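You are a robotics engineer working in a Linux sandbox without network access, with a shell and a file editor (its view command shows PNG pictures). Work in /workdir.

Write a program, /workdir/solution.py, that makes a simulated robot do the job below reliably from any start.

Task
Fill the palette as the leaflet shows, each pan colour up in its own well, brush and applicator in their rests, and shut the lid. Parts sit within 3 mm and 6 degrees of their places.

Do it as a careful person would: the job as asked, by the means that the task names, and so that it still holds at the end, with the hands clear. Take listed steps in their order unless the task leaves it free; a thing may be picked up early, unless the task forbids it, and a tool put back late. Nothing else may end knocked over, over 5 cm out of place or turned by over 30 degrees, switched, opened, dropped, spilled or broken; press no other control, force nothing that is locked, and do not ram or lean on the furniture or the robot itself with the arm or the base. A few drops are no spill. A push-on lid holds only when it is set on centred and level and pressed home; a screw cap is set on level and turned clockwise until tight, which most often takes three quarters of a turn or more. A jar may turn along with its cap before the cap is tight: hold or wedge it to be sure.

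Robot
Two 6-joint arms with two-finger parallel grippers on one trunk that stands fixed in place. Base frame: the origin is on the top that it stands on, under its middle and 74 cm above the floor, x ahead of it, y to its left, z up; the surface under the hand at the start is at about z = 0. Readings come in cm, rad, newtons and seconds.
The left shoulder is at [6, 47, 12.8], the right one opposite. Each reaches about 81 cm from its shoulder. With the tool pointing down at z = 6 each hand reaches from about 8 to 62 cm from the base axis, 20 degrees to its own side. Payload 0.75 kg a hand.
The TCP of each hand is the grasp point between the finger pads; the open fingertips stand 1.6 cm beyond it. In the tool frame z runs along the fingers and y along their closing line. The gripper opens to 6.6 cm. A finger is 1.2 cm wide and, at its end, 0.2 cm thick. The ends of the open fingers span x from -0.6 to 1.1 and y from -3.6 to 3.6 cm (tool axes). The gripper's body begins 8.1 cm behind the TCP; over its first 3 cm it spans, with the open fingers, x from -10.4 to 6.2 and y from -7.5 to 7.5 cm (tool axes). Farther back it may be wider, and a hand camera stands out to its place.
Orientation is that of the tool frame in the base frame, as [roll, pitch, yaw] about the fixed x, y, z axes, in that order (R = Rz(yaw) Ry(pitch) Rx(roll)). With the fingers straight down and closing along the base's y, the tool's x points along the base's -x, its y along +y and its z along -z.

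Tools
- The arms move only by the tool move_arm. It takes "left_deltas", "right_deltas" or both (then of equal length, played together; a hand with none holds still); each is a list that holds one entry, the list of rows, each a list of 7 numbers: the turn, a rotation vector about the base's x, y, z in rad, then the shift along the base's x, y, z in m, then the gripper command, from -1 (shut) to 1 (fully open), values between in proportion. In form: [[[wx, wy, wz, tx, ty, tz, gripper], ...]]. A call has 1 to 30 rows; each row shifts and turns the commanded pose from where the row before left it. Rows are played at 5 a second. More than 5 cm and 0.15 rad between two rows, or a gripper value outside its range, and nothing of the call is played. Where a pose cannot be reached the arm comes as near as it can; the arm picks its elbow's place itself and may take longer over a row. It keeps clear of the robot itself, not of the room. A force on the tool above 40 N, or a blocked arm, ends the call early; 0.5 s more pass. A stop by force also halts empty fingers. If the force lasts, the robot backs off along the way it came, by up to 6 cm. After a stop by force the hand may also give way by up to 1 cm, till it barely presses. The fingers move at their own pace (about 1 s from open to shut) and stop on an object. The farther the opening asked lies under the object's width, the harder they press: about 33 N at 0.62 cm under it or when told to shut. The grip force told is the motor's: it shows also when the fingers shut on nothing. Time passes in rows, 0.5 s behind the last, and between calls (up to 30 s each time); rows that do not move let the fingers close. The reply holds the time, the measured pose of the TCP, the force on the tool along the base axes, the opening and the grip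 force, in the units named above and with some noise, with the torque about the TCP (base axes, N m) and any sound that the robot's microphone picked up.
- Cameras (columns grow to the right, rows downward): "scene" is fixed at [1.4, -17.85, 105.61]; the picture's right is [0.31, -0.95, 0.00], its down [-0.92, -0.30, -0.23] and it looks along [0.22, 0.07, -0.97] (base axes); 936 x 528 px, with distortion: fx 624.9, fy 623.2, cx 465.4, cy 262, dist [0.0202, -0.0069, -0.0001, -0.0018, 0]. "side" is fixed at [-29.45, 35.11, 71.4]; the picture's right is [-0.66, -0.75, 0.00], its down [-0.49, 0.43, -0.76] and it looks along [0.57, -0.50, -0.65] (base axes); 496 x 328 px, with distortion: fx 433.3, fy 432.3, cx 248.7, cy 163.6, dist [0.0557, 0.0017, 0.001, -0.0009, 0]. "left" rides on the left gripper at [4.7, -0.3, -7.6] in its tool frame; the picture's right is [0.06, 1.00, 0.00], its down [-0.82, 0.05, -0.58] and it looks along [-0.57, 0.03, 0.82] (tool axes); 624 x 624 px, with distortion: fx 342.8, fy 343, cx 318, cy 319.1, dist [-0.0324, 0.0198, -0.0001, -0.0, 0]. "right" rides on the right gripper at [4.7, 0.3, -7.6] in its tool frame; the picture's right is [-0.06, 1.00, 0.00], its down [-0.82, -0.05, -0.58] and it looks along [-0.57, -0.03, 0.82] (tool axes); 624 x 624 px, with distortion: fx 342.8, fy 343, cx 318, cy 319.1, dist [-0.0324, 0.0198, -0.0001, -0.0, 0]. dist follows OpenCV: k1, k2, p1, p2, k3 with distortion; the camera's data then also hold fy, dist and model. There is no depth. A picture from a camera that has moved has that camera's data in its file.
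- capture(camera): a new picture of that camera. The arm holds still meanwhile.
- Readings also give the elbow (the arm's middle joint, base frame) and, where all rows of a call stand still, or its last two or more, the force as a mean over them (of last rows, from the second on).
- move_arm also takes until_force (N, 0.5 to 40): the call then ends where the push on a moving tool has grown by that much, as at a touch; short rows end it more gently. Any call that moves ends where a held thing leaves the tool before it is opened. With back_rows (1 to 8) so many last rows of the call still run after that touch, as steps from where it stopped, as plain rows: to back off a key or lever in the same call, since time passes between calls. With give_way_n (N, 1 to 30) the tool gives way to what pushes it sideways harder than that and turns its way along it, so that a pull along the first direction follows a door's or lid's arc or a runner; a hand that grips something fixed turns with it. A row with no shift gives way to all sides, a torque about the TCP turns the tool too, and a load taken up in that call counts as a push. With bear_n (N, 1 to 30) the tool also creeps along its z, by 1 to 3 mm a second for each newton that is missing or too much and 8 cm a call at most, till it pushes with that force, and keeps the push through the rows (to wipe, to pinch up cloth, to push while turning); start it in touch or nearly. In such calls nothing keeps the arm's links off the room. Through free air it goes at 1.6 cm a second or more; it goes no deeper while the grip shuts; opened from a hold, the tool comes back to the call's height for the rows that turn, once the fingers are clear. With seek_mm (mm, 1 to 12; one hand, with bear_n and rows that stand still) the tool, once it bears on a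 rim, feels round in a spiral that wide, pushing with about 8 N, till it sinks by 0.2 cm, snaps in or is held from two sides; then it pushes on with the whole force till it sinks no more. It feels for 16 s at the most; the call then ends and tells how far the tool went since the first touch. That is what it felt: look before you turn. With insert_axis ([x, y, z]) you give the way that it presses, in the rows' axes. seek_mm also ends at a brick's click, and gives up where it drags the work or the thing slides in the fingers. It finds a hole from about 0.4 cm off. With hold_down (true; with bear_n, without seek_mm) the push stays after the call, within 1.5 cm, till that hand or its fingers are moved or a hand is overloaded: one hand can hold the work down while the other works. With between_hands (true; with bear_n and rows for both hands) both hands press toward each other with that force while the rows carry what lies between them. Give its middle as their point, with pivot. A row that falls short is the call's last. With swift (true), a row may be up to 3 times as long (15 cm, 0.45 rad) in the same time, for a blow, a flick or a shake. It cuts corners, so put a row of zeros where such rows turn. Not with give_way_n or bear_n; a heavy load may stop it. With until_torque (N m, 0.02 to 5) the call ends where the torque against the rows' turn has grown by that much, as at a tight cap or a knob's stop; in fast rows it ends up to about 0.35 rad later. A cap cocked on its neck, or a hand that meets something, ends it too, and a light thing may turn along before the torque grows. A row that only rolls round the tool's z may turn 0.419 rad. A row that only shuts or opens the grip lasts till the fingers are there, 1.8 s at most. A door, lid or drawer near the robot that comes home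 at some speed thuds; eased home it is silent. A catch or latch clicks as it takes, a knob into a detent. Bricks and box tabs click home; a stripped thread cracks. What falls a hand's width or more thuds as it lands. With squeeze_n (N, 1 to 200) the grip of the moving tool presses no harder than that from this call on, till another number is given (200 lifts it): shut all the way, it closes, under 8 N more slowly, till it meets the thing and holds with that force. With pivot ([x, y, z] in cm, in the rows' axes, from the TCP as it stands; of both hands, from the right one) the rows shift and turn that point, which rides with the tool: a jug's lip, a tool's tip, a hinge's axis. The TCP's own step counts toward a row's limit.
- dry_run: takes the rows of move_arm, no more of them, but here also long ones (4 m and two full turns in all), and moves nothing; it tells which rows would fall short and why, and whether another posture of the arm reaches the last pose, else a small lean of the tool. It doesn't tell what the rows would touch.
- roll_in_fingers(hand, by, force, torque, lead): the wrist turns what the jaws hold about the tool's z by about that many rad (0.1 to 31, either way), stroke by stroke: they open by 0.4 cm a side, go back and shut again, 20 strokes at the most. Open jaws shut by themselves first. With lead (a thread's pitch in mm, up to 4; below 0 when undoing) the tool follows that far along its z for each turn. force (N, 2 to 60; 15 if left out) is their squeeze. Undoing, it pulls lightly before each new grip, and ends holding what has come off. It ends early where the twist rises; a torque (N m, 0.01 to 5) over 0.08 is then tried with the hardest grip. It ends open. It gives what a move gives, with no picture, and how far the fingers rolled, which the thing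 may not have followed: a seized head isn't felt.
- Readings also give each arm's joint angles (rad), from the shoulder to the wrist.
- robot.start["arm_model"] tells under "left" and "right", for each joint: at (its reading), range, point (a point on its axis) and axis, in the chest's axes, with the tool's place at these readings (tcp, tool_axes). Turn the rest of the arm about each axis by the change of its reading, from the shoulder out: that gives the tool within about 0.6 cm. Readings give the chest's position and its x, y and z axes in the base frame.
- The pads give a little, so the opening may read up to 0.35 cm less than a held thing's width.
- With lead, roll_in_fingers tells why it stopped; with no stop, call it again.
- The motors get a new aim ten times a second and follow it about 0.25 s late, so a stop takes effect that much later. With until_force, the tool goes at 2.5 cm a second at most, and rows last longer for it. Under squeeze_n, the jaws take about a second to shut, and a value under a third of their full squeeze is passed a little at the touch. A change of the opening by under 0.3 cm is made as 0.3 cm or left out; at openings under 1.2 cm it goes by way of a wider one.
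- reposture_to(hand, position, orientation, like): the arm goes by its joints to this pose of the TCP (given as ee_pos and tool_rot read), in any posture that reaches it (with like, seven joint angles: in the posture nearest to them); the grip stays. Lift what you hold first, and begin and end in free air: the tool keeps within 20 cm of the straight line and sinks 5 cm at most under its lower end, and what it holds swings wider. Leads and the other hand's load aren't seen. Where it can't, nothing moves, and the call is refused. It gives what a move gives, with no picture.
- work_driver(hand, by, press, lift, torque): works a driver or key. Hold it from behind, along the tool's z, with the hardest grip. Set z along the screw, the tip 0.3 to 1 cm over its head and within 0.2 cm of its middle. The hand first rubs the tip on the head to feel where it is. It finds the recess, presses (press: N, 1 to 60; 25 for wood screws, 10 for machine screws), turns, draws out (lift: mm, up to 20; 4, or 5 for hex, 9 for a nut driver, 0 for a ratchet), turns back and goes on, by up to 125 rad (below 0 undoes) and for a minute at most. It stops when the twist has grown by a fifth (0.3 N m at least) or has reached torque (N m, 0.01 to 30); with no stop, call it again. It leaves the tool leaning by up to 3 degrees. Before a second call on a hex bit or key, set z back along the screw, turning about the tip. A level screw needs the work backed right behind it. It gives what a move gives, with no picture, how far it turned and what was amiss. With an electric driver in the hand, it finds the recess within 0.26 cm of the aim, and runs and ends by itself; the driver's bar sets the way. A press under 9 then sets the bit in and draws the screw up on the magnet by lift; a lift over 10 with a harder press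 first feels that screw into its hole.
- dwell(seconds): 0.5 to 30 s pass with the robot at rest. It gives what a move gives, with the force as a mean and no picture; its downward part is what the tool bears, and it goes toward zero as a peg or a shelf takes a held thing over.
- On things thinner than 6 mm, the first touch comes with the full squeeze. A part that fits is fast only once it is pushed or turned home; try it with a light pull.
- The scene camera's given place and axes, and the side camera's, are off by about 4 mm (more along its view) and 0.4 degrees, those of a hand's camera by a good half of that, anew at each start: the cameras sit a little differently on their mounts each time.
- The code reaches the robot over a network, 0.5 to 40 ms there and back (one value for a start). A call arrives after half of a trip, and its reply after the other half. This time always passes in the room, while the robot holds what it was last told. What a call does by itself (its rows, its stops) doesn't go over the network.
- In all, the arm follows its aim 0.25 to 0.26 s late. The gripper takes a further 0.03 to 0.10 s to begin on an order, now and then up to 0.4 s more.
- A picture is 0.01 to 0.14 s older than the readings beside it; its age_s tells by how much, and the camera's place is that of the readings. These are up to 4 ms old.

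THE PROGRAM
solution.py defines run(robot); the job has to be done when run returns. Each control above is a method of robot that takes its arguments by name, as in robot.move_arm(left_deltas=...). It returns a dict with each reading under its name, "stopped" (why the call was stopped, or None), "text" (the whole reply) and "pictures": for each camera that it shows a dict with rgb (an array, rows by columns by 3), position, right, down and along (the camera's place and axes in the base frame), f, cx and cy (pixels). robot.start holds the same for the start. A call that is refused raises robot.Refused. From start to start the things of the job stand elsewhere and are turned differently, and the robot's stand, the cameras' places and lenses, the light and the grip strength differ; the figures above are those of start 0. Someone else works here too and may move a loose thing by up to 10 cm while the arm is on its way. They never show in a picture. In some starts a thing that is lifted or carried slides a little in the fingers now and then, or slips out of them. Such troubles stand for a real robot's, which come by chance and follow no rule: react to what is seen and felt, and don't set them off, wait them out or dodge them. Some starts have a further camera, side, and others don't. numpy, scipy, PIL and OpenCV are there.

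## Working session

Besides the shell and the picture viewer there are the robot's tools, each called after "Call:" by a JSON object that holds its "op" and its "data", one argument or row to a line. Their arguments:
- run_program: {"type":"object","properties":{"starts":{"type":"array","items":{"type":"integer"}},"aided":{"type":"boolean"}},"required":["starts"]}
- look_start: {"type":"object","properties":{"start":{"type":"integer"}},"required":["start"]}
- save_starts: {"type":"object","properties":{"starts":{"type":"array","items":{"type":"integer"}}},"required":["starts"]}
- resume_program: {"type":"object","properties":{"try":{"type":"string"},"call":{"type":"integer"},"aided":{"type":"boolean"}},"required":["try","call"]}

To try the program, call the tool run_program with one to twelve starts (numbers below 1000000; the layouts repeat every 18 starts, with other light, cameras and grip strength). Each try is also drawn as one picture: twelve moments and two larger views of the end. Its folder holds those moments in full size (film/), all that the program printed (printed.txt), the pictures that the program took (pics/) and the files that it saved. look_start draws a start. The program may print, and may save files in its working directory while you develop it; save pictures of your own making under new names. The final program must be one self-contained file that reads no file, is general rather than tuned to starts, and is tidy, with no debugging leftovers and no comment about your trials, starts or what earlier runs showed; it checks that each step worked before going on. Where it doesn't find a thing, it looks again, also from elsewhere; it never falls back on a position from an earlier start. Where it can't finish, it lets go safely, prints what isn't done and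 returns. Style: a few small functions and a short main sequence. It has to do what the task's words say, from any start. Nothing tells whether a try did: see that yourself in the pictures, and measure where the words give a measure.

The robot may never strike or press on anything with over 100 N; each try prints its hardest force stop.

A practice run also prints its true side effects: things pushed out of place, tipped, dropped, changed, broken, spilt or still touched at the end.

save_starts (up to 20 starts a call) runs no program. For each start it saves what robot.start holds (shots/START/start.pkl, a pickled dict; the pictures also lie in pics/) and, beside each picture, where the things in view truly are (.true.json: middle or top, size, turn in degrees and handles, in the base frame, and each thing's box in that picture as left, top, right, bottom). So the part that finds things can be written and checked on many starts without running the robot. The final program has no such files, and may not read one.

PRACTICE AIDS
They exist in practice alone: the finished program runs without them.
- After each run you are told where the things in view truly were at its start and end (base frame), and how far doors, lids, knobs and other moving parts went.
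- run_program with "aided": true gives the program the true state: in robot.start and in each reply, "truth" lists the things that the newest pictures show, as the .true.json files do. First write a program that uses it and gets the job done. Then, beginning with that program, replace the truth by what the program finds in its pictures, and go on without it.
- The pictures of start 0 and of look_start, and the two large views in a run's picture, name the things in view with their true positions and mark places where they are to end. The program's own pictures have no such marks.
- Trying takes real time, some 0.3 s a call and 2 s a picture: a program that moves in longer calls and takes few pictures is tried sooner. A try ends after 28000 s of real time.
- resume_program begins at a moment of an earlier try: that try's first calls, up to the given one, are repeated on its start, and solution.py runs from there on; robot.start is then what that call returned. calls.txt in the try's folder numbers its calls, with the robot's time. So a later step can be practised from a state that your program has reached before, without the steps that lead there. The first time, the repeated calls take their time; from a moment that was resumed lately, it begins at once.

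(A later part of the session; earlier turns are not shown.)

```bash
cd /workdir; cat src/a_geom.py src/b_arm.py src/b_shapes.py src/c_view.py
```

```text
"""Fills the make-up palette as its leaflet shows and shuts the lid.

Lengths are in cm, angles in rad, poses are 4 x 4 matrices in the robot's base frame.
"""
from contextlib import contextmanager, suppress
from copy import copy

import cv2
import numpy as np
from numpy.linalg import inv, norm
from scipy.optimize import least_squares, linear_sum_assignment
from scipy.spatial.transform import Rotation

X, Y, Z = range(3)
DEG = np.pi / 180


class Setback(Exception):
    """A step did not work as planned; the robot looks again and tries anew."""


# ---------------------------------------------------------------- geometry

def shift(x, y, z):
    offset = np.stack(np.broadcast_arrays(x, y, z), -1)
    pose = np.tile(np.eye(4), offset.shape[:-1] + (1, 1))
    pose[..., :3, 3] = offset
    return pose


def turn(axis, angle):
    pose = np.tile(np.eye(4), np.shape(angle) + (1, 1))
    i, j = (axis + 1) % 3, (axis + 2) % 3
    pose[..., i, i] = pose[..., j, j] = np.cos(angle)
    pose[..., j, i] = np.sin(angle)
    pose[..., i, j] = -np.sin(angle)
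    return pose


def pose_of(step):
    """The pose that a step (x, y, z, rotation vector) leads to."""
    pose = shift(*step[:3])
    pose[:3, :3] = cv2.Rodrigues(np.array(step[3:], float))[0]
    return pose


def step_of(pose):
    return np.concatenate([pose[..., :3, 3], Rotation.from_matrix(pose[..., :3, :3]).as_rotvec()], -1)


def apply(pose, points):
    return points @ np.swapaxes(pose[..., :3, :3], -1, -2) + pose[..., None, :3, 3]


def unit(vectors):
    return vectors / (norm(vectors, axis=-1, keepdims=True) + 1e-9)


def yaw_of(pose):
    return np.arctan2(pose[1, 0], pose[0, 0])


def flattened(pose):
    return shift(*pose[:2, 3], 0) @ turn(Z, yaw_of(pose))


def grid(*axes):
    return np.stack(np.meshgrid(*axes, indexing='ij'), -1).reshape(-1, len(axes))


def corners_of(pose, half):
    return apply(pose, grid(*[(-1, 1)] * 3) * half)


# ---------------------------------------------------------------- arms

UPPER_ARM, FOREARM, HAND, FULL_GAP = 30.58, 30.0, 19.98, 6.6
LOWEST = np.array([-2.2, -1.2, 0.33, -2.0, 0.3, -2.9])
HIGHEST = np.array([2.2, 1.38, 2.6, 2.0, 2.1, 2.9])
RAISE, FOLD = np.array([0, -1, 0, 0, 1, 0]), np.array([0, -0.5, 1, 0, -0.5, 0])
DOWN = turn(Y, np.pi)
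ASIDE = dict(left=shift(28, 50, 28) @ DOWN, right=shift(24, -64, 28) @ turn(Z, -0.7) @ DOWN)


class Arm:
    """One arm, steered by its true joint angles: the readings plus calibrated offsets."""

    def __init__(self, robot, side):
        self.robot, self.side = robot, side
        self.base = shift(6, 47 if side == 'left' else -47, 12.8)
        self.offset, self.shortfall = np.zeros(6), np.zeros(6)
        self.opening = FULL_GAP
        self.command = self.white = self.part = self.hold = None
        self.note(robot.start)
        self.mount = self.told_mount = inv(self.read) @ camera_pose(robot.start['pictures'][side])
        self.aside = self.joints(ASIDE[side])

    def links(self, q):
        """Frames of the upper arm, the forearm and the tool."""
        q = np.moveaxis(q, -1, 0)
        upper = self.base @ turn(Z, q[0]) @ turn(Y, q[1])
        fore = upper @ shift(0, 0, UPPER_ARM) @ turn(Y, q[2])
        wrist = fore @ shift(0, 0, FOREARM) @ turn(Z, q[3]) @ turn(Y, q[4]) @ turn(Z, q[5])
        return upper, fore, wrist @ shift(0, 0, HAND)

    def tool(self, q=None):
        return self.links(self.q if q is None else q)[2]

    def joints(self, tool):
        x, y, z = np.moveaxis((inv(self.base) @ tool @ shift(0, 0, -HAND))[..., :3, 3], -1, 0)
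        cosine = (x * x + y * y + z * z - UPPER_ARM ** 2 - FOREARM ** 2) / (2 * UPPER_ARM * FOREARM)
        bend = np.arccos(np.clip(cosine, -1, 1))
        waist = np.arctan2(y, x)
        lean = np.arctan2(np.hypot(x, y), z) - np.arctan2(FOREARM * np.sin(bend), UPPER_ARM + FOREARM * np.cos(bend))
        wrist = turn(Y, -lean - bend) @ turn(Z, -waist) @ tool
        return np.stack([waist, lean, bend, np.arctan2(wrist[..., 1, 2], wrist[..., 0, 2]),
                         np.arccos(np.clip(wrist[..., 2, 2], -1, 1)),
                         np.arctan2(wrist[..., 2, 1], -wrist[..., 2, 0])], -1)

    @property
    def q(self):
        return self.joints(self.read) + self.offset

    def note(self, reply):
        self.reply = reply
        self.read = shift(*reply[self.side + '_ee_pos'])
        self.read[:3, :3] = Rotation.from_euler('xyz', reply[self.side + '_tool_rot']).as_matrix()
        self.gap = reply[self.side + '_finger_gap']

    def aims(self, path):
        """The commands that hold the joints at the waypoints against the arm's weight."""
        upper, fore, hand = np.sin(np.cumsum(path[:, [1, 2, 4]], 1)).T
        sag = np.outer(0.015 * upper, [0, 1, 0, 0, 0, 0]) + np.outer(0.0115 * fore + 0.004 * hand, [0, 1, 1, 0, 0, 0])
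        return path - self.offset + self.shortfall - sag

    def leads(self, path, scale):
        """How far the command must lead each joint on each leg of a path to overcome its friction."""
        friction = np.array([5.2, 9, 9.5, 2.5, 2.8, 5]) + np.sin(path[1:, 1:2]) * [0, 7, 0, 0, 0, 0]
        return np.tanh(np.diff(path, axis=0) / scale) * friction / 1000

    def play(self, rows, **options):
        """Plays rows of (shift, rotation vector); a call that ends early leaves the command unknown."""
        rows = [[*row[3:], *(row[:3] / 100), 2 * self.opening / FULL_GAP - 1] for row in np.array(rows, float)]
        for first in range(0, len(rows), 30):
            self.note(self.robot.move_arm(**{self.side + '_deltas': [rows[first:first + 30]]}, **options))
            if self.reply['stopped'] or 'out of reach' in self.reply['text']:
                self.command = None
                raise Setback(f"the {self.side} arm stopped: {self.reply['stopped'] or 'out of reach'}")

    def grip(self, opening, **options):
        self.opening = min(opening, FULL_GAP)
        self.play(np.zeros((1, 6)), **options)

    def holds(self, part):
        return self.opening == 0 and abs(self.gap - part.shape.width + 0.1) < 0.35

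    def regain(self):
        """Backs off into free air and makes the command known again."""
        if self.read[2, 3] < 15:
            with suppress(Setback):
                self.play([[0, 0, 0.5, 0, 0, 0]] * 3 + [[*-1.5 * self.read[:3, 2], 0, 0, 0]] * 3)
        q = self.joints(self.read)
        q = q + 0.03 * RAISE + max(0.5 - q[2], 0) * FOLD
        goal = self.tool(q)
        self.note(self.robot.reposture_to(hand=self.side, position=list(goal[:3, 3]),
                                          orientation=list(Rotation.from_matrix(goal[:3, :3]).as_euler('xyz')),
                                          like=self.reply[self.side + '_joint angles']))
        self.command = q

    def steer(self, commands, pace):
        """Leads the command through joint waypoints, easing in and out."""
        dense = densify(np.array([self.command, *commands]), 0.02)
        steps = steps_between(self.tool(dense))
        lengths = np.maximum(norm(steps[:, :3], axis=1) / 4.5, norm(steps[:, 3:], axis=1) / 0.135) / pace
        length = np.r_[0, np.cumsum(lengths)]
        count = int(length[-1]) + (3 if length[-1] > 1 else 1)
        eased = np.cumsum(np.r_[0, [min(k + 1, count - k, 3) for k in range(count)]])
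        marks = eased / eased[-1] * length[-1]
        self.play(steps_between(self.tool(np.stack([np.interp(marks, length, joint) for joint in dense.T], -1))))
        self.command = dense[-1]

    def follow(self, path, pace=1.0):
        """Moves through joint waypoints. Brisk moves are in free air, so what they fall short by is learnt."""
        path = np.array([self.q, *path])
        aims, leads = self.aims(path), self.leads(path, 0.004)
        self.steer(np.vstack(np.stack([aims[:-1] + leads, aims[1:] + leads], 1)), pace)
        if pace >= 0.4:
            self.shortfall += 0.15 * np.clip(path[-1] - self.q, -0.015, 0.015)

    def reach(self, tools, pace=0.4):
        """Moves slowly through tool poses that lie close together."""
        self.follow(self.joints(np.reshape(tools, (-1, 4, 4))), pace)

    def sink(self, height):
        """Goes on straight down to a height just below, by what the readings show to be left of the way."""
        goal = shift(0, 0, height - self.tool()[2, 3]) @ self.tool()
        self.steer([self.command + self.joints(goal) - self.q], 0.15)

    def trace(self, tools):
        """Moves to the first of the tool poses, then through the others at one for each row."""
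        path = np.array([self.q, *self.joints(tools)])
        commands = self.aims(path[1:]) + self.leads(path, 0.002)
        self.steer(commands[:1], 0.2)
        self.play(steps_between(self.tool(commands)))
        self.command = commands[-1]

    def look(self):
        picture = self.robot.capture(camera=self.side)['pictures'][self.side]
        self.read = camera_pose(picture) @ inv(self.told_mount)
        fingers = [apply(self.tool(), finger(self.gap, side, 8.3, 0.13).reshape(-1, 3)) for side in (-1, 1)]
        return View(picture, self.tool() @ self.mount, fingers, self.white)


def steps_between(poses):
    spins = Rotation.from_matrix(poses[1:, :3, :3] @ np.swapaxes(poses[:-1, :3, :3], 1, 2)).as_rotvec()
    return np.hstack([np.diff(poses[:, :3, 3], axis=0), spins])


def densify(path, step):
    legs = [np.linspace(a, b, 2 + int(np.abs(b - a).max() / step))[1:] for a, b in zip(path, path[1:])]
    return np.vstack([path[:1], *legs])


def camera_pose(picture):
    pose = shift(*picture['position'])
    axes = np.array([picture['right'], picture['down'], picture['along']]).T
    pose[:3, :3] = Rotation.from_matrix(axes).as_matrix()
    return pose


# ---------------------------------------------------------------- shapes

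def edges_of(rings, creases=(), upright=True, spacing=0.35):
    """Points along the edges of a solid that is given as a stack of anticlockwise polygons.

    Each comes with its edge's direction and the normals of the two faces that meet there.
    An edge shows where one of these faces the camera; a crease shows also where both do.
    """
    rings = np.array(rings, float)
    around, along = np.roll(rings, -1, 1) - rings, np.diff(rings, axis=0)
    faces = np.cross(around[1:] + around[:-1], along)
    lid = np.cross(around[:1], np.roll(around[:1], -1, 1))
    last = lid if along.sum(0)[0] @ lid[0, 0] > 1e-6 else -lid
    crease = np.isin(np.arange(len(rings)), creases)[:, None, None] + 0 * rings
    edges = np.stack([rings, around, np.vstack([-lid, faces]), np.vstack([faces, last]), crease], -2)
    if upright:
        edges = np.vstack([edges, np.stack([rings[:-1], along, np.roll(faces, 1, 1), faces, 0 * along], -2)])
    edges = edges.reshape(-1, 5, 3)
    counts = np.ceil(norm(edges[:, 1], axis=1) / spacing).astype(int)
    edges = np.repeat(edges, counts, 0)
    edges[:, 0] += edges[:, 1] * np.concatenate([(np.arange(n) + 1.5) / (n + 2) for n in counts])[:, None]
    edges[:, 1:4] = unit(edges[:, 1:4])
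    return edges


def stack(outline, profile, centre=(0, 0)):
    """Rings of a solid whose outline is scaled to each (height, size) of the profile."""
    return np.array([np.c_[centre + outline * size, np.full(len(outline), z)] for z, size in profile])


BLOCK = np.array([[1, -1], [1, 1], [-1, 1], [-1, -1]])
CIRCLE = np.array([[np.cos(angle), np.sin(angle)] for angle in np.arange(28) * np.pi / 14]) * 1.003


class Shape:
    """A kind of part. Its origin is its middle; the fingers close along its y.

    turns is its symmetry, seat its height over the floor where it belongs, tip_depth how far the fingertips
    reach below its middle, and twist how far from square they may close on it. Walls round it leave
    the edges above rim in sight.
    """

    def __init__(self, rings, creases, half, turns, seat, rim, tip_depth=-0.2, twist=0.0):
        self.edges, self.half = edges_of(rings, creases), np.array(half)
        self.upper_edges = self.edges[self.edges[:, 0, 2] > rim]
        self.seat, self.tip_depth, self.width = seat, tip_depth, 2 * half[1]
        self.turns = turn(Z, np.arange(turns) * 2 * np.pi / turns)
        yaws, self.twists = grid(np.arange(turns) * 2 * np.pi / turns, np.unique([-twist, 0, twist])).T
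        self.starts = turn(Z, yaws + self.twists)


STICK_PROFILE = [(-5.5, 0.3), (-4.4, 0.38), (-3.6, 0.455), (3.6, 0.455), (4.4, 0.38), (5.5, 0.3)]
SQUARE = Shape(stack(BLOCK, [(-0.685, 1.485), (0.685, 1.485)]), [1], (1.5, 1.5, 0.7), 4, 0.7, 0.2, twist=15 * DEG)
ROUND = Shape(stack(CIRCLE, [(-0.685, 1.89), (0.685, 1.89)]), [1], (1.9, 1.9, 0.7), 24, 0.7, 0.2)
STICK = Shape(stack(CIRCLE[::2], STICK_PROFILE)[..., [2, 0, 1]], [1, 2, 3, 4], (5.6, 0.45, 0.45), 2, 1.05, -1, 0.2)

FLOOR, WALL, PALETTE_HALF = 0.9, 0.56, np.array([15.2, 7.4, 1.3])
TRAY_FLOOR, TRAY_HALF = 0.4, np.array([13, 10.5, 1.7])
SQUARE_WELLS = [(4.6 * column - 12, y) for y in (4.4, -0.35) for column in range(5)]
ROUND_WELLS = [(11.7, 4.55), (11.7, -0.7)]
RESTS = [(-7.05, -5.03), (6.95, -5.03)]
HINGE, LID_LENGTH, LID_DEPTH, LID_OPEN = shift(0, 7.58, 1.6), 15.1, 2.0, 119 * DEG


def palette_edges():
    def well(outline, centre, outer, inner, height):
        return stack(outline, [(FLOOR, outer), (FLOOR + height, outer), (FLOOR + height, inner), (FLOOR, inner)], centre)

    def post(centre, half, height):
        return stack(BLOCK * half, [(FLOOR, 1), (FLOOR + height, 1)], centre)
    wells = [well(BLOCK, centre, 1.857, 1.556, WALL) for centre in SQUARE_WELLS]
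    wells += [well(CIRCLE, centre, 2.31, 1.955, 0.51) for centre in ROUND_WELLS]
    posts = [post((x + dx, y), (0.15, 0.7), 1.27) for x, y in RESTS for dx in (-5.9, 5.9)]
    posts += [post((x + dx, y + dy), (0.3, 0.145), 1.19) for x, y in RESTS for dx, dy in BLOCK * (2.8, 0.655)]
    return np.vstack([edges_of(rings, upright=False) for rings in wells] + [edges_of(rings) for rings in posts])


PALETTE = palette_edges()
TRAY = edges_of(stack(BLOCK * TRAY_HALF[:2], [(1.55, 1), (1.7, 1)]), spacing=0.7)
TIP, TIP_X = 1.6, 0.36


def finger(gap, side, length, spread=0.0):
    """Rings of the wedge at a finger's end, in the tool frame."""
    rings = []
    for back in (length, 0):
        half_x, thickness = 0.507 + (0.189 + spread) * back, 0.19 + 0.39 * back
        centre = TIP_X + 0.021 * back, side * (gap + thickness) / 2
        rings.append(stack(BLOCK * (half_x, thickness / 2), [(TIP - back, 1)], centre)[0])
    return np.array(rings)


# ---------------------------------------------------------------- pictures

MAP_CORNER, MAP_SIZE, MAP_SCALE = np.array([0, -70]), (62, 112), 5
CHANNELS = np.array([[1 / 3, 1, 0.5], [1 / 3, -1, 0.5], [1 / 3, 0, -1]], np.float32)


class View:
    """A picture, the pose it was taken from, and the solids (clouds of corners) that hide parts of it."""

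    def __init__(self, picture, pose, blockers=(), white=None):
        self.picture, self.pose, self.blockers, self.white = picture, pose, list(blockers), white
        self.rgb = picture['rgb'].astype(np.float32)
        self.smooth = cv2.GaussianBlur(self.rgb @ CHANNELS, (0, 0), 0.7)

    def behind(self, blockers):
        """The same view with more things in the way."""
        view = copy(self)
        view.blockers = [*self.blockers, *blockers]
        return view

    def project(self, points):
        lens = self.picture
        x, y, depth = np.moveaxis(apply(inv(self.pose), points), -1, 0)
        x, y = x / np.maximum(depth, 0.5), y / np.maximum(depth, 0.5)
        k1, k2, p1, p2 = lens['dist'][:4]
        r2 = np.minimum(x * x + y * y, 2.5)
        radial = 1 + k1 * r2 + k2 * r2 * r2 + 2 * (p1 * y + p2 * x)
        return np.stack([lens['f'] * (x * radial + p2 * r2) + lens['cx'],
                         lens['fy'] * (y * radial + p1 * r2) + lens['cy']], -1)

    def slopes(self, border):
        """Relative change of each channel along the columns and the rows, with an empty border."""
        soft = cv2.GaussianBlur(self.smooth, (0, 0), 0.8)
        slopes = np.stack(np.gradient(soft, axis=(1, 0)), -1) / (soft[..., :1, None] + 15)
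        return np.pad(slopes, [(border, border)] * 2 + [(0, 0)] * 2)

    def open_sight(self):
        """1 where the picture shows what lies behind the blockers, else 0."""
        mask = np.zeros(self.rgb.shape[:2], np.uint8)
        mask[2:-2, 2:-2] = 1
        for corners in self.blockers:
            cv2.fillConvexPoly(mask, cv2.convexHull(self.project(corners).round().astype(np.int32)), 0)
        return mask

    def from_above(self, height):
        """The picture redrawn as a map of the table at that height (rows along x), and where it holds."""
        pixels = self.project(map_points(height))
        blurred = cv2.GaussianBlur(self.rgb, (0, 0), 0.1 * self.picture['f'] / self.pose[2, 3] / MAP_SCALE + 0.3)
        return sample(blurred, pixels), sample(self.open_sight(), pixels) > 0


def map_points(height):
    x, y = (np.arange(size * MAP_SCALE) / MAP_SCALE + corner for size, corner in zip(MAP_SIZE, MAP_CORNER))
    return grid(x, y, [height]).reshape(len(x), len(y), 3)


def sample(image, pixels):
    return cv2.remap(image, pixels.astype(np.float32), None, cv2.INTER_LINEAR)
```

```bash
cd /workdir; cat src/d_fit.py src/e_find.py src/f_leaf.py src/g_bench.py
```

```text
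def seen_edges(view, edges, pose, mask):
    """The edge points that the view shows: in the solid's frame, as pixels, their outward normals,
    and which of them lie on the outline."""
    to_eye = (inv(pose) @ view.pose)[:3, 3] - edges[:, 0]
    facing = np.einsum('ijk,ik->ji', edges[:, 2:4], to_eye) / norm(to_eye, axis=1)
    outline = facing[0] * facing[1] < 0
    keep = outline | ((facing.min(0) > 0.3) & (edges[:, 4, 0] > 0))
    points, along, face, other_face, _ = np.moveaxis(edges[keep], 1, 0)
    pixels, ahead, outside = view.project(apply(pose, np.array([
        points, points + 0.01 * along, points + 0.01 * (face + other_face)])))
    normals = unit((ahead - pixels) @ [[0, 1], [-1, 0]])
    normals *= np.where(((outside - pixels) * normals).sum(1) > 0, 1, -1)[:, None]
    shown = sample(mask, pixels[None] + normals * np.array([-1, 3])[:, None, None]).all(0) if len(points) else []
    return points[shown], pixels[shown], normals[shown], outline[keep][shown]


def contrast(change, dark):
    """Strength of a change of colour; round a dark solid only a step up in brightness counts."""
    return change[..., 0] if dark else norm(change, axis=-1)


def best_shift(slopes, pixels, normals, reach, dark):
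    """The score and the shift, up to reach pixels, that lays most edge points on edges of the picture."""
    votes, thin = 0, len(pixels) // 200 + 1
    for (u, v), normal in zip(pixels[::thin].round().astype(int), normals[::thin].astype(np.float32)):
        patch = slopes[v:v + 2 * reach + 1, u:u + 2 * reach + 1]
        across, along = (contrast(patch @ way, dark) for way in (normal, normal[::-1] * np.float32([1, -1])))
        votes = votes + np.tanh(30 * np.maximum(across - np.abs(along), 0)) * thin
    _, top, _, where = cv2.minMaxLoc(cv2.GaussianBlur(votes, (0, 0), 1))
    return top - 0.35 * len(pixels), np.array(where) - reach


def nearest_edges(view, pixels, normals, radius, dark):
    """The strongest edge within the radius along each normal, and whether there is one."""
    steps = np.arange(-radius - 1, radius + 1.1, 0.5)
    profile = sample(view.smooth, pixels[:, None] + steps[:, None] * normals[:, None])
    strength = contrast(profile[:, 2:] - profile[:, :-2], dark) / (profile[..., :1].mean(1) + 15)
    before, peak, after = strength[:, :-2], strength[:, 1:-1], strength[:, 2:]
    offsets = steps[2:-2] + 0.25 * (before - after) / np.minimum(before - 2 * peak + after, -1e-9)
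    merit = np.where((peak > 0.018) & (peak >= np.maximum(before, after)), peak * (1 - 0.4 * (steps[2:-2] / radius) ** 2), 0)
    best = np.arange(len(pixels)), merit.argmax(1)
    return pixels + np.clip(offsets[best], -radius, radius)[:, None] * normals, merit[best] > 0


def softened(residuals, scale):
    return residuals / np.sqrt(1 + (residuals / scale) ** 2)


class Fit:
    """A solid's pose, fitted to the edges in a view.

    slack is how far the pose may be from the best of the guesses (x, y, z, turns about them, in the solid's
    frame), reach how many pixels it may be off. support is the share of its visible outline that was found.
    """

    def __init__(self, view, edges, guesses, slack, reach, dark=False):
        mask, slopes = view.open_sight(), view.slopes(reach)
        self.view, self.mask, self.support, self.count = view, mask, 0, 0
        tries = [(guess, *seen_edges(view, edges, guess, mask)[:3]) for guess in np.reshape(guesses, (-1, 4, 4))]
        tries = [(*best_shift(slopes, *t[2:], reach, dark), *t) for t in tries if len(t[1]) >= 10]
        if not tries:
            return
        _, moved, guess, points, pixels, normals = max(tries, key=lambda t: t[0])
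        found, sharp, step = pixels + moved, np.ones(len(points)), np.zeros(6)

        def misfit(step):
            return sharp * ((view.project(apply(guess @ pose_of(step * slack), points)) - found) * normals).sum(1)
        for scale, radius in ((50, 5), (2, 3), (1.5, 2.5), (1.2, 2.5), (1, None)):
            step = least_squares(lambda s: np.r_[softened(misfit(s), scale), s], step, method='lm', xtol=1e-4, ftol=1e-4).x
            self.pose = guess @ pose_of(step * slack)
            if radius:
                points, pixels, normals, outline = seen_edges(view, edges, self.pose, mask)
                if outline.sum() < 10:
                    return
                found, sharp = nearest_edges(view, pixels, normals, radius, dark)
        self.points, self.hits = points, sharp & (np.abs(misfit(step)) < 1.5)
        self.count, self.support = self.hits.sum(), self.hits[outline].mean()


# ---------------------------------------------------------------- finding things

def tones(rgb, white):
    """Log brightness, red against green, and yellow against blue."""
    return np.log(rgb / white + 0.08).astype(np.float32) @ CHANNELS


def white_of(view):
    """The colour that the white trays and palette have for this camera."""
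    picture, valid = view.from_above(1)
    pixels = picture[valid]
    low, high = np.percentile(pixels.min(1), [90, 97])
    return pixels[(pixels.min(1) >= low) & (pixels.min(1) <= high)].mean(0)


def unlikeness(tone, wanted):
    """The squared distance of a tone from the wanted one, which may lie in shadow."""
    change = tone - np.float32(wanted)
    spread = 0.055 + 0.22 * np.hypot(*wanted[1:])
    light = change[..., 0] / np.where(change[..., 0] < 0, 0.6, 0.35)
    return light ** 2 + (change[..., 1] ** 2 + change[..., 2] ** 2) / spread ** 2


def beyond(points, half):
    """Signed distance of points from a centred box."""
    excess = np.abs(points) - half
    return norm(np.maximum(excess, 0), axis=-1) + np.minimum(excess.max(-1), 0)


def best_match(scores, distance, size, band, yaws, allowed):
    """Where on a map of scores a figure, given by its signed distance, stands out most from the band round it."""
    span = np.arange(-int(size * MAP_SCALE), int(size * MAP_SCALE) + 1) / MAP_SCALE
    best = (-1, None)
    for yaw in yaws:
        away = distance(grid(span, span) @ turn(Z, yaw)[:2, :2]).reshape(len(span), -1)
        inside, around = away < 0, (away > band[0]) & (away < band[1])
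        response = cv2.filter2D(scores, -1, inside / inside.sum() - around / around.sum(), borderType=cv2.BORDER_CONSTANT)
        _, top, _, (column, row) = cv2.minMaxLoc(response, allowed.astype(np.uint8))
        if top > best[0] and row >= 0:
            best = top, shift(*(MAP_CORNER + np.array([row, column]) / MAP_SCALE), 0) @ turn(Z, yaw)
    return best


def spot_palette(view):
    """The palette's rough pose, from the pattern of its dark wells."""
    def from_walls(points):
        squares = np.abs(points[:, None] - SQUARE_WELLS).max(-1).min(1) - 1.7
        rounds = norm(points[:, None] - ROUND_WELLS, axis=-1).min(1) - 2.13
        nearest = np.minimum(squares, rounds)
        return np.where(nearest < -0.25, 9, nearest - 0.25)
    picture, valid = view.from_above(FLOOR + 0.3)
    light = np.log(picture.mean(-1) + 15)
    dark = np.clip(cv2.morphologyEx(light, cv2.MORPH_BLACKHAT, np.ones((7, 7))), 0, 0.4) * valid
    return best_match(dark, from_walls, 16, (0.1, 0.4), np.arange(0, 360, 2.5) * DEG, valid)


def spot_trays(pale, allowed):
    """The poses of the two trays, from the pale rims that a map shows."""
    def from_rim(points):
        away = beyond(points, TRAY_HALF[:2])
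        return np.where(away < -2.5, 9, away)
    trays = []
    for _ in range(2):
        trays.append(best_match(pale, from_rim, 19, (0, 1.5), np.arange(0, 180, 2) * DEG, allowed)[1])
        allowed = allowed & (map_distance(trays[-1], TRAY_HALF) > 8)
    return trays


def map_distance(pose, half):
    """How far each point of the map lies outside the footprint of a level box."""
    return beyond(apply(inv(pose), map_points(0))[..., :2], half[:2])


def map_table(view, palette, solids):
    """The trays, and for each point of the map the room to the nearest clutter. The solids are no clutter."""
    picture, valid = view.from_above(1)
    tone = tones(picture, view.white)
    table = np.median(tone[map_distance(palette @ shift(0, -10, 0), (15, 1.5)) < 0], 0)
    change = tone - table
    pale = np.clip(1 - norm(tone[..., 1:], axis=-1) / norm(table[1:]), 0, 0.5) + np.clip(2 * change[..., 0], 0, 0.5)
    known = valid & ~view.behind(solids).from_above(1)[1]
    trays = spot_trays(np.where(valid & ~known, pale, 0.4).astype(np.float32), map_distance(palette, PALETTE_HALF) > 8)
    for tray in trays:
        known |= map_distance(tray, TRAY_HALF) < 1.5
    bare = valid & (norm(change[..., 1:], axis=-1) < 0.09) & (np.abs(change[..., 0] + 0.15) < 0.45)
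    disc = cv2.getStructuringElement(cv2.MORPH_ELLIPSE, (6 * MAP_SCALE + 1,) * 2)
    free = cv2.morphologyEx(cv2.medianBlur((bare | known).astype(np.uint8), 9), cv2.MORPH_CLOSE, disc)
    return trays, cv2.distanceTransform(free, cv2.DIST_L2, 5) / MAP_SCALE


TONES = dict(cream=(0.08, 0.02, 0.15), gold=(-0.35, 0.2, 0.86), brown=(-0.75, 0.31, 0.35), green=(-0.64, -0.5, 0.27),
             blue=(-0.56, -0.36, -0.76), black=(-1.1, -0.01, -0.04), purple=(-0.44, 0.37, -0.48),
             red=(-0.76, 1.05, 0.45), teal=(-0.53, -0.88, -0.48), grey=(-0.3, -0.03, -0.06),
             pink=(-0.13, 0.42, 0.01), orange=(-0.38, 0.54, 0.79), brush=(-0.6, 0.33, -0.48), applicator=(-0.5, 0.24, 0.9))
BARE = (0.1, 0, 0)
SHAPES = dict.fromkeys(TONES, SQUARE) | dict(pink=ROUND, orange=ROUND, brush=STICK, applicator=STICK)


def lit_tones(rgb, floor_white):
    """Tones for the light on the floor round them. What glares beyond that is cream, washed out by the light."""
    tone = tones(rgb, floor_white)
    glaring = (tone[..., :1] > 0.22) & (norm(tone[..., 1:], axis=-1, keepdims=True) < 0.14)
    return np.where(glaring, np.float32(TONES['cream']), tone)


def spot_part(name, tone, valid, allowed):
    """How well, and where, a map of tones shows a patch of the part's colour and outline."""
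    scores = (np.exp(-0.5 * unlikeness(tone, TONES[name])) * valid).astype(np.float32)
    if SHAPES[name] is STICK:
        return best_match(scores, lambda p: beyond(p, (3.5, 0.35)), 5.5, (0.4, 1.2), np.arange(0, 180, 6) * DEG, allowed)
    radius = SHAPES[name].half[0]
    return best_match(scores, lambda p: norm(p, axis=1) - radius + 0.1, 4, (1.0, 1.7), [0], allowed)


def shows_colour(fit, part):
    """Whether the top of a fitted solid is in sight and has the part's colour, for the light on the floor round it."""
    view, half = fit.view, part.shape.half
    top = view.project(apply(fit.pose, grid(*[np.linspace(-0.6, 0.6, 7)] * 2, [0.9]) * half))[None]
    floor = view.project(apply(fit.pose, np.c_[np.sign(CIRCLE) * np.minimum(1, 1.5 * np.abs(CIRCLE)) * (half[:2] + 0.8),
                                               np.full(len(CIRCLE), -half[2])]))[None]
    shown = sample(fit.mask, top) > 0
    if shown.mean() < 0.6:
        return False
    light = np.percentile((sample(view.rgb, floor) / view.white).max(-1), 75)
    tone = np.median(lit_tones(sample(view.rgb, top)[shown], view.white * light), 0)
    rivals = [BARE] + [TONES[name] for name in TONES if SHAPES[name] is part.shape]
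    return min(rivals, key=lambda rival: unlikeness(tone, rival)) == TONES[part.name]


def fit_near(view, edges, guesses, slack, reach):
    """Edges fitted within reach (cm) of the guesses."""
    distance = norm(np.reshape(guesses, (-1, 4, 4))[0, :3, 3] - view.pose[:3, 3])
    return Fit(view, edges, guesses, slack, int(reach * view.picture['f'] / distance) + 2)


def fit_lying(view, part, guesses, reach):
    """A part fitted near the guesses: flat on its floor or, if it is askew, at any slant; then it is set level."""
    if not part.askew:
        return fit_near(view, part.shape.edges, guesses, [1, 1, 0.12, 0.01, 0.01, 0.15], reach)
    slants = [np.eye(4), *turn(X, [-0.3, 0.3]), *turn(Y, [-0.3, 0.3])]
    fit = fit_near(view, part.shape.upper_edges, np.reshape(guesses, (-1, 1, 4, 4)) @ slants,
                   [1, 1, 0.3, 0.1, 0.1, 0.15], reach + 0.4)
    if fit.count:
        fit.pose = shift(0, 0, fit.pose[2, 3]) @ flattened(fit.pose)
    return fit


def spots_of(view, part, allowed):
    """Places on the map where a view shows the part's colour and outline, and how clearly; the likeliest first."""
    picture, valid = view.from_above(2 * part.shape.half[2] + TRAY_FLOOR)
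    light = (picture / view.white).max(-1)
    for smoothing in (cv2.MORPH_CLOSE, cv2.MORPH_OPEN):
        light = cv2.morphologyEx(light, smoothing, np.ones((5 * MAP_SCALE,) * 2))
    tone = lit_tones(picture, view.white * np.maximum(light, 0.4)[..., None])
    for _ in range(3):
        score, spot = spot_part(part.name, tone, valid, allowed & valid)
        if score < 0.15:
            return
        yield spot, score
        allowed = allowed & (map_distance(spot, part.shape.half) > 1)


def lid_angle_in(view, palette):
    """The angle at which the lid's pink walls explain most of the picture beside the palette's own pink rim."""
    tone = tones(view.rgb, view.white)
    rim = [corners_of(palette @ shift(*middle * PALETTE_HALF), PALETTE_HALF * (1 - middle ** 2) + 0.6)
           for middle in np.array([[1, 0, 0], [-1, 0, 0], [0, 1, 0], [0, -1, 0]])]
    evidence = np.where((tone[..., 1] > 0.25) & (np.abs(tone[..., 2]) < 0.25), 1., -1.) * view.behind(rim).open_sight()
    depths = np.linspace(0.3, LID_DEPTH - 0.3, 6)
    walls = np.vstack([grid(np.arange(-15, 15, 0.2), [-LID_LENGTH], depths), grid([-15.1, 15.1], np.arange(-15, 0, 0.2), depths)])
    angles = np.arange(0, 126) * DEG
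    pixels = view.project(apply(palette @ HINGE @ turn(X, -angles), walls))
    return angles[sample(evidence, pixels).sum(1).argmax()]


LEAFLET_SCALE = 1.17


def patches_in(view):
    """The middles, in pixels, of the compact figures that stand out from lighter paper."""
    light = cv2.GaussianBlur(view.rgb.min(-1), (0, 0), 0.6)
    ink = light < 0.85 * cv2.morphologyEx(light, cv2.MORPH_CLOSE, np.ones((61, 61)))
    middles = []
    for contour in cv2.findContours(ink.astype(np.uint8), cv2.RETR_LIST, cv2.CHAIN_APPROX_SIMPLE)[0]:
        area, (middle, size, _) = cv2.contourArea(contour), cv2.minAreaRect(contour)
        if 200 < area < 4000 and area > 0.72 * np.prod(size) and min(size) > 0.5 * max(size):
            middles.append(middle)
    return np.reshape(middles, (-1, 2))


def leaning(pose):
    return shift(*pose[:3]) @ turn(Z, pose[3]) @ turn(X, pose[4])


def find_leaflet(view):
    """The pose of the leaflet's drawing, from patches that lie as the palette's wells do, or None."""
    patches, wells = patches_in(view), np.array(SQUARE_WELLS + ROUND_WELLS) * LEAFLET_SCALE
    if len(patches) < 9:
        return None
    seen, drawn = patches @ [1, -1j], wells @ [1, 1j]
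    rightward = np.cross(view.pose[:3, 2], [0, 0, 1]) @ view.pose[:3, :2] @ [1, -1j]
    best = np.inf, None
    for first, last in ((0, 4), (5, 9), (5, 11)):
        for start, end in grid(seen, seen):
            scale = (end - start) / (drawn[last] - drawn[first])
            if (scale / rightward).real > 3:
                misses = np.abs((seen[:, None] - start) / scale + drawn[first] - drawn)
                best = min(best, (np.minimum(misses.min(0), 2).sum(), misses.argmin(0)), key=lambda match: match[0])
    if best[1] is None:
        return None

    def errors(pose):
        return (view.project(apply(leaning(pose), np.c_[wells, np.zeros(len(wells))])) - patches[best[1]]).ravel()
    ray = np.r_[(patches[best[1]].mean(0) - view.rgb.shape[0] / 2) / view.picture['f'], 1] @ view.pose[:3, :3].T
    fit = least_squares(errors, [*(view.pose[:3, 3] + 45 * ray), np.arctan2(ray[1], ray[0]) - np.pi / 2, 1], loss='cauchy')
    return leaning(fit.x) if (norm(fit.fun.reshape(-1, 2), axis=1) < 2.5).sum() >= 9 else None


def read_leaflet(view, leaflet):
    """The place in the palette that the leaflet shows for each part, or None if a colour is in doubt."""
    def colour_at(places, half):
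        patch = np.array(places)[:, None] + grid(*[np.linspace(-1, 1, 9)] * 2) * half
        return np.median(sample(view.rgb, view.project(apply(leaflet, LEAFLET_SCALE * patch @ np.eye(2, 3)))), 1)
    paper, homes = colour_at([(-3, 2.03)], (10, 0.2)), {}
    for shape, places in ((SQUARE, SQUARE_WELLS), (ROUND, ROUND_WELLS), (STICK, RESTS)):
        names = [name for name in TONES if SHAPES[name] is shape]
        tone = tones(colour_at(places, 0.6 * shape.half[:2]), paper)
        mismatch = np.array([unlikeness(tone, TONES[name]) for name in names])
        rows, columns = linear_sum_assignment(mismatch)
        if mismatch[rows, columns].max() > 9:
            return None
        homes |= {names[row]: shift(*places[column], FLOOR + shape.seat) for row, column in zip(rows, columns)}
    return homes


# ---------------------------------------------------------------- what is known of the table

CLUTTER_HEIGHT = 7


class Part:
    """pose is None while it is not known where the part lies; losses are the places where it went missing.

    A part is askew when it may lean on something. Its home is given in the palette's frame.
    """

    def __init__(self, name):
        self.name, self.shape = name, SHAPES[name]
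        self.pose = self.home = None
        self.seated, self.askew, self.setbacks, self.losses = False, False, 0, []

    def lose(self, pose):
        self.pose, self.seated = None, False
        self.losses.append(pose[:2, 3])


class Bench:
    """The arms, the poses of the things on the table, and a map of the room that other clutter leaves."""

    def __init__(self, robot):
        self.robot, self.arms = robot, [Arm(robot, 'left'), Arm(robot, 'right')]
        self.parts = [Part(name) for name in TONES]
        self.palette = self.leaflet = self.room = self.scene = None
        self.lid_angle = LID_OPEN
        self.trays, self.cradles = [], []

    def lid(self):
        pose = self.palette @ HINGE @ turn(X, -self.lid_angle)
        return pose @ shift(0, -7.7, LID_DEPTH / 2), np.array([15.3, 7.8, LID_DEPTH / 2])

    def cards(self):
        return [] if self.leaflet is None else [(self.leaflet @ shift(0, -3.5, -3), np.array([21.5, 15.5, 3]))]

    def screens(self):
        """The corners of the lid and the leaflet, whose colours must not be taken for parts."""
        return [corners_of(pose, half + 0.4) for pose, half in (self.lid(), *self.cards())]

    def floor_at(self, pose):
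        floors = [(self.palette, PALETTE_HALF, FLOOR + WALL)] + [(tray, TRAY_HALF, TRAY_FLOOR) for tray in self.trays]
        return max(height * (beyond((inv(floor) @ pose)[:2, 3], half[:2]) < 0) for floor, half, height in floors)

    def move_palette(self, pose):
        self.palette = pose
        for part in self.parts:
            if part.seated:
                part.pose = pose @ part.home

    def tall_things(self, floor):
        """Boxes (pose, half size) round the table up to a height, the robot's pole and feet, the leaflet and the lid."""
        return [(shift(30, 0, floor - 5), (90, 120, 5)), (shift(1, 0, 0), (5, 5, 8)), (shift(-4, 0, 0), (8, 3, 60)),
                (shift(6, 47, 0), (9, 9, 7)), (shift(6, -47, 0), (9, 9, 7)), *self.cards(), self.lid()]

    def obstacles(self, without):
        things = self.tall_things(-0.3) + [(self.palette, PALETTE_HALF)]
        for tray in self.trays:
            for side in (-1, 1):
                things += [(tray @ shift(side * (TRAY_HALF[0] - 0.2), 0, 0), TRAY_HALF * (0, 1, 1) + (0.2, 0, 0)),
                           (tray @ shift(0, side * (TRAY_HALF[1] - 0.2), 0), TRAY_HALF * (1, 0, 1) + (0, 0.2, 0))]
        things += [(pose @ shift(side * 4.3, 0, -0.4), (1.8, 0.8, 0.7)) for pose in self.cradles for side in (-1, 1)]
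        return things + [(part.pose, part.shape.half) for part in self.parts if part is not without and part.pose is not None]

    def room_at(self, points):
        cells = np.clip(((points[..., :2] - MAP_CORNER) * MAP_SCALE).astype(int), 0, np.array(self.room.shape) - 1)
        return self.room[cells[..., 0], cells[..., 1]]
```

```bash
cd /workdir; cat src/h_plan.py; cat src/z_debug.py; cat dev/build
```

```text
# ---------------------------------------------------------------- planning

TILTS = np.arange(-40, 51, 10) * DEG
RELAY_COST, PLAY, HOVER = 3.0, 0.9, 1.5


def skin(*spans):
    """Points about 2 cm apart on the surface of a box."""
    points = grid(*(np.linspace(low, high, int((high - low) / 2.2) + 2) for low, high in spans))
    return points[np.isclose(points[..., None], spans).any((1, 2))]


BODY = np.vstack([skin((-3, 3), (-7.5, 7.5), (-10, -8.1)), skin((-3, 3), (-3, 3), (-22, -12)),
                  skin((-11, -5), (-2.1, 2.1), (-13.5, -9.6)), skin((4.2, 6.2), (-1, 1), (-9.4, -7.3))])
LIMB = grid([0], [0], np.arange(9, 31, 3))


def tightness(bench, arm, q, gap, obstacles, loose=False):
    """How near the arm and its load come to things: 1 where just a margin is left. Loose fingers get a wide one."""
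    fingers = np.vstack([finger(gap, side, back, 0.13 * (back > 3))[0]
                         for side in (-1, 1) for back in (0, 0.7, 1.5, 3, 4.5, 6.5)])
    load = apply(arm.hold, skin(*np.outer(arm.part.shape.half, (-1, 1)))) if loose and arm.part else np.zeros((0, 3))
    hand = np.vstack([fingers, BODY, load])
    upper, fore, tool = arm.links(q)
    points = np.concatenate([apply(tool, hand), apply(fore, LIMB), apply(upper, LIMB[2:])], -2)
    limbs = np.arange(points.shape[-2]) >= len(hand)
    margin = np.full(len(limbs), 1.2)
    if not loose:
        margin[:len(fingers)] = 0.15 + 0.13 * (TIP - fingers[:, 2])

    def strain(distance):
        return (margin / np.maximum(distance - 4 * limbs, 0.01)).max(-1) ** 2
    total = strain(np.maximum(bench.room_at(points), points[..., 2] - CLUTTER_HEIGHT))
    x, y, z = np.moveaxis(points, -1, 0).astype(np.float32)
    for pose, half in obstacles:
        (cx, cy, cz), (dx, dy, dz), reach = pose[:3, 3], np.abs(pose[:3, :3]) @ half, np.float32(4 + 4 * limbs)
        near = (z < cz + dz + reach) & (np.abs(x - cx) < dx + reach) & (np.abs(y - cy) < dy + reach)
        if near.any():
            distance = np.full(near.shape, 99.)
            distance[near] = beyond(apply(inv(pose), points[near]), half)
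            total += strain(distance)
    return total


def joint_room(q):
    return np.minimum(q - LOWEST, HIGHEST - q).min(-1)


def effort(bench, arm, paths, gap, obstacles, loose=False, limit=1.6):
    """The cost of each path of tool poses (..., waypoint, 4, 4): infinite if out of reach or too tight."""
    q = arm.joints(paths)
    room = joint_room(q).min(-1)
    cost = np.full(room.shape, np.inf)
    tight = tightness(bench, arm, q[room > 0], gap, obstacles, loose).max(-1)
    cost[room > 0] = np.where(tight < limit, 3 * tight, np.inf)
    return cost + np.exp(-10 * np.maximum(room, 0))


def grasps(shape):
    """The tool's pose in a part's frame for each of the tilts, with the fingertips' lowest corner at the same depth."""
    tips = shift(0.3 * np.tan(TILTS), 0, 0.5 * np.abs(np.sin(TILTS)) - shape.tip_depth)
    return tips @ turn(Y, np.pi - TILTS) @ shift(-TIP_X, 0, -TIP)


def approach(tool):
    """The way to a grasp: along the tool to just above it, then straight down."""
    near = shift(0, 0, HOVER) @ tool
    return np.stack([near @ shift(0, 0, -6), near @ shift(0, 0, -3), near, tool], -3)


def handling(bench, part, poses):
    """The cost, for each arm, pose and tilt, of taking or leaving the part; after setbacks, tighter ways count too."""
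    awkward = (TILTS / (25 * DEG)) ** 2 * np.where(TILTS > 0, 1, 0.7)
    paths, limit = approach(poses[..., None, :, :] @ grasps(part.shape)), 1.6 * min(1 + part.setbacks, 4)
    return awkward + np.array([effort(bench, arm, paths, part.shape.width + PLAY, bench.obstacles(part), limit=limit)
                               for arm in bench.arms])


def tilt_of(hold):
    return np.arctan2(hold[2, 0], -hold[2, 2])


def taking(bench, part):
    """The cost, for each arm, start and tilt, of getting hold of a part; only its present hold, if it is in a hand."""
    for who, arm in enumerate(bench.arms):
        if arm.part is part:
            costs = np.full((2, 1, len(TILTS)), np.inf)
            costs[who, 0, np.abs(TILTS - tilt_of(arm.hold)).argmin()] = 0
            return costs
    return handling(bench, part, part.pose @ part.shape.starts) + 8 * np.abs(part.shape.twists)[:, None]


def free_spots(bench, part, arms):
    """Poses (spot, heading) on the bare table near these arms, and which of them have room for the part."""
    spots = grid(np.arange(8, 52, 2.), np.arange(-50, 31, 2.), [part.shape.half[2]])
    poses = shift(*spots.T)[:, None] @ turn(Z, np.arange(12) * 30 * DEG)
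    rim = apply(poses, grid(np.linspace(-1, 1, 5), [-1, 1], [0]) * part.shape.half)
    room = bench.room_at(rim)
    for pose, half in bench.obstacles(part)[1:] + [(tray, TRAY_HALF) for tray in bench.trays]:
        room = np.minimum(room, beyond(apply(inv(pose), rim), half))
    free = room.min(-1) > 1.8
    stretch = sum((norm(spots[:, :2] - arm.base[:2, 3], axis=1) - 35) ** 2 for arm in arms)
    nearest = np.argsort(np.where(free.any(1), stretch, np.inf))[:60:2]
    return poses[nearest], free[nearest]


class Move:
    """The cheapest next move for a part: arm, start, grasp and goal, its cost, and whether the goal is its home.

    Where no arm can bring it home in one go, it is left on the table where an arm can take it on from.
    start is a turn in the part's frame; the goal is in the palette's frame if it is the home.
    """

    def __init__(self, bench, part):
        shape, homes, take = part.shape, part.home @ part.shape.turns, taking(bench, part)
        give = handling(bench, part, bench.palette @ homes)
        direct = take.min(1) + give.min(1)
        who, tilt = np.unravel_index(direct.argmin(), direct.shape)
        self.cost, self.goal, self.home = direct.min(), homes[give[who, :, tilt].argmin()], True
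        if self.cost > RELAY_COST + take.min() + give.min() + 1:
            poses, free = free_spots(bench, part, [bench.arms[costs.min((1, 2)).argmin()] for costs in (take, give)])
            stop = np.where(free[..., None], handling(bench, part, poses), np.inf)
            onward = (stop + give.min(1)[:, None, None]).min((0, 3))
            period = 12 // min(12, len(shape.turns))
            onward = np.tile(onward.reshape(len(poses), -1, period).min(1), 12 // period)
            relay = RELAY_COST + take.min(1)[:, None, None] + stop + onward[..., None]
            if relay.min() < self.cost:
                who, spot, heading, tilt = np.unravel_index(relay.argmin(), relay.shape)
                self.cost, self.goal, self.home = relay.min(), poses[spot, heading], False
        self.arm, self.start = bench.arms[who], shape.starts[take[who, :, tilt].argmin()]
        self.tilt, self.grasp = TILTS[tilt], grasps(shape)[tilt]




# ================================================================ development only
import pickle, time, traceback
np.set_printoptions(precision=2, suppress=True, linewidth=200)
LOG, NOTE, STATE = [], open('note.txt', 'w'), dict(calls=0, truth=None, pic=-1)


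def say(*a):
    print(f"p{STATE['pic']} {STATE.get('t', 0):5.0f}s", *a, file=NOTE, flush=True)


class Spy:
    def __init__(self, robot):
        self._r = robot

    def __getattr__(self, name):
        f = getattr(self._r, name)
        if name not in ('move_arm', 'capture', 'reposture_to', 'dwell'):
            return f

        def call(*a, **k):
            r = f(*a, **k)
            STATE['calls'] += 1
            if r.get('time_s', 0) > 2400 or STATE['calls'] > 1500:
                raise RuntimeError('time guard')
            STATE['t'] = r.get('time_s', STATE.get('t', 0))
            if name == 'capture':
                STATE['truth'] = r.get('truth')
                STATE['pic'] += 1
            if r.get('stopped') or r.get('heard'):
                say('   !!', name, r.get('stopped'), r.get('heard'))
            return r
        return call


def true_near(name, pose):
    best = None
    for t in STATE['truth'] or []:
        if name in t['name'] and 'lid' not in t['name']:
            d = norm(np.array(t['centre']) - pose[:3, 3])
            if best is None or d < best[0]:
                best = d, t


def rel_truth(part, pose, bench):
    kind = {SQUARE: 'square', ROUND: 'round'}.get(part.shape, part.name)
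    t, p = true_near(kind, pose), true_near('palette', bench.palette)
    if not t or not p or part.home is None:
        return f'mine {(inv(bench.palette @ part.home) @ pose)[:3, 3]}'
    P = shift(*p['centre'][:2], 0) @ turn(Z, p['yaw'] * DEG)
    true = (inv(P @ shift(0, .13, .1) @ part.home) @ shift(*t["centre"]))[:3, 3]
    mine = (inv(bench.palette @ part.home) @ pose)[:3, 3]
    return f"mine {mine} true {true} tilt {t['tilt']} yaw {(t['yaw'] - p['yaw'] + 45) % 90 - 45:.0f}"


def wrap(name, after):
    f = globals()[name]

    def g(*a, **k):
        try:
            r = f(*a, **k)
        except Setback as e:
            say('  ', name, 'SETBACK', e)
            raise
        after(r, *a, **k)
        return r
    globals()[name] = g


_Fit = Fit.__init__
def _fit(self, view, edges, guesses, slack, reach, dark=False):
    _Fit(self, view, edges, guesses, slack, reach, dark)
    kind = {id(PALETTE): 'palette', id(TRAY): 'tray', id(SQUARE.edges): 'square', id(ROUND.edges): 'round', id(STICK.edges): 'stick', id(SQUARE.upper_edges): 'square_up', id(ROUND.upper_edges): 'round_up', id(STICK.upper_edges): 'stick_up'}.get(id(edges), 'finger')
    LOG.append(dict(kind=kind, pic=STATE['pic'], lens={k: v for k, v in view.picture.items() if k != 'rgb'}, cam=view.pose, white=view.white,
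                    guesses=guesses, slack=slack, reach=reach, dark=dark, blockers=view.blockers, truth=STATE['truth'],
                    pose=getattr(self, 'pose', None), support=self.support, count=self.count, part=STATE.get('part'), palette=STATE['bench'].palette))
    STATE['fit'] = self; STATE['fits'] = STATE.get('fits', [])[-25:] + [self]
Fit.__init__ = _fit

_follow = Arm.follow
def _fol(self, path, pace=1.0, **k):
    q0 = self.q
    _follow(self, path, pace, **k)
    LOG.append(dict(kind='move', side=self.side, q0=q0, path=np.array(path), q=self.q, command=self.command,
                    offset=self.offset, pace=pace, call=STATE['calls'], force=self.reply[self.side + '_wrist_force']))
    if STATE.get('goal') is not None:
        say('      stirred', (self.tool() - STATE.pop('goal'))[:3, 3], 'F', self.reply[self.side + '_wrist_force'])
    elif pace < 0.19:
        say('      reach err', (self.tool() - self.tool(path[-1]))[:3, 3], 'F', self.reply[self.side + '_wrist_force'])
Arm.follow = _fol

_Move = Move.__init__
def _mv(self, bench, part):
    t = time.time(); _Move(self, bench, part); STATE['part'] = part.name
    say('MOVE', part.name, self.arm.side, f'tilt {np.degrees(np.arcsin(self.grasp[0, 2])):.0f} cost {self.cost:.1f}', 'home' if self.home else self.goal[:2, 3], f'{time.time() - t:.1f}s')
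Move.__init__ = _mv

_Bench = Bench.__init__
def _b(self, robot):
    _Bench(self, robot); STATE['bench'] = self
Bench.__init__ = _b

def _sup():
    return f"sup {STATE['fit'].support:.2f}/{STATE['fit'].count}"

def _err(part):
    t = true_near({SQUARE: 'square', ROUND: 'round'}.get(part.shape, part.name), part.pose)
    return part.pose[:3, 3] - t['centre'] if t else ''

wrap('survey', lambda r, b: say('survey palette', b.palette[:2, 3], round(yaw_of(b.palette) / DEG), 'lid', round(b.lid_angle / DEG)))
wrap('calibrate', lambda r, b: say('calibrated', [np.degrees(a.offset) for a in b.arms], b.palette[:2, 3], round(yaw_of(b.palette) / DEG, 1), (true_near('palette', b.palette) or {}).get('centre')))
wrap('find_leaflet', lambda r, v: say('leaflet', r is not None and (r[:3, 3], np.degrees(np.arccos(r[2, 2])).round())))
wrap('find_parts', lambda r, b, v: say('found', [p.name for p in b.parts if p.pose is not None and not p.seated]))
wrap('sight_part', lambda r, a, p, reach: say('   sight', _sup(), _err(p)))
wrap('sight_load', lambda r, a, v: say('   load', _sup(), a.hold[:3, 3], f'pitch {np.degrees(np.arctan2(a.hold[2, 0], -a.hold[2, 2])):.1f} gap {a.gap}'))
def _pal(r, b, v, slack):
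    held = [a for a in b.arms if a.part]
    old = b.palette; b.palette = r; STATE['fit'] = [f for f in STATE['fits'] if getattr(f, 'pose', None) is r][0]
    say('   palette', _sup(), step_of(inv(old) @ r) * [1, 1, 1, 57, 57, 57], *[rel_truth(a.part, a.tool() @ a.hold, b) for a in held])
    b.palette = old
wrap('fit_palette', _pal)
wrap('check_seat', lambda r, b, v, p, h: say('   SEAT', p.name, _sup(), p.seated, rel_truth(p, STATE['fit'].pose, b) if STATE['fit'].count else '', f'h {h:.2f}'))
wrap('check_filling', lambda r, b: say('filling ok'))
_trace = Arm.trace
def _tr(self, tools):
    _trace(self, tools); say('      circled', (self.tool() - tools[-1])[:3, 3], 'F', self.reply[self.side + '_wrist_force'])
    STATE['goal'] = tools[-1]
Arm.trace = _tr
_creep = Arm.sink
def _cr(self, tool):
    _creep(self, tool); say('      crept', self.tool()[2:3, 3] - tool, 'F', self.reply[self.side + '_wrist_force'], 'shortfall', self.shortfall * 1000)
Arm.sink = _cr
wrap('push_lid', lambda r, b, a: say('lid pushed', round(a / DEG), r))
for _n in ('pick', 'put', 'search', 'travel'):
    wrap(_n, lambda *a: None)

_run = run
def run(robot):
    t = time.time()
    try:
        _run(Spy(robot))
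    except Exception:
        say(traceback.format_exc()); print(traceback.format_exc()[-400:])
    finally:
        say('end', f'real {time.time() - t:.0f}s')
        pickle.dump(LOG, open('log.pkl', 'wb'))
#!/bin/bash
cd /workdir; cat src/[a-y]_*.py > solution.py; [ "$1" = final ] || cat src/z_debug.py >> solution.py
python -c "import ast;ast.parse(open('solution.py').read())"; wc -l solution.py
```

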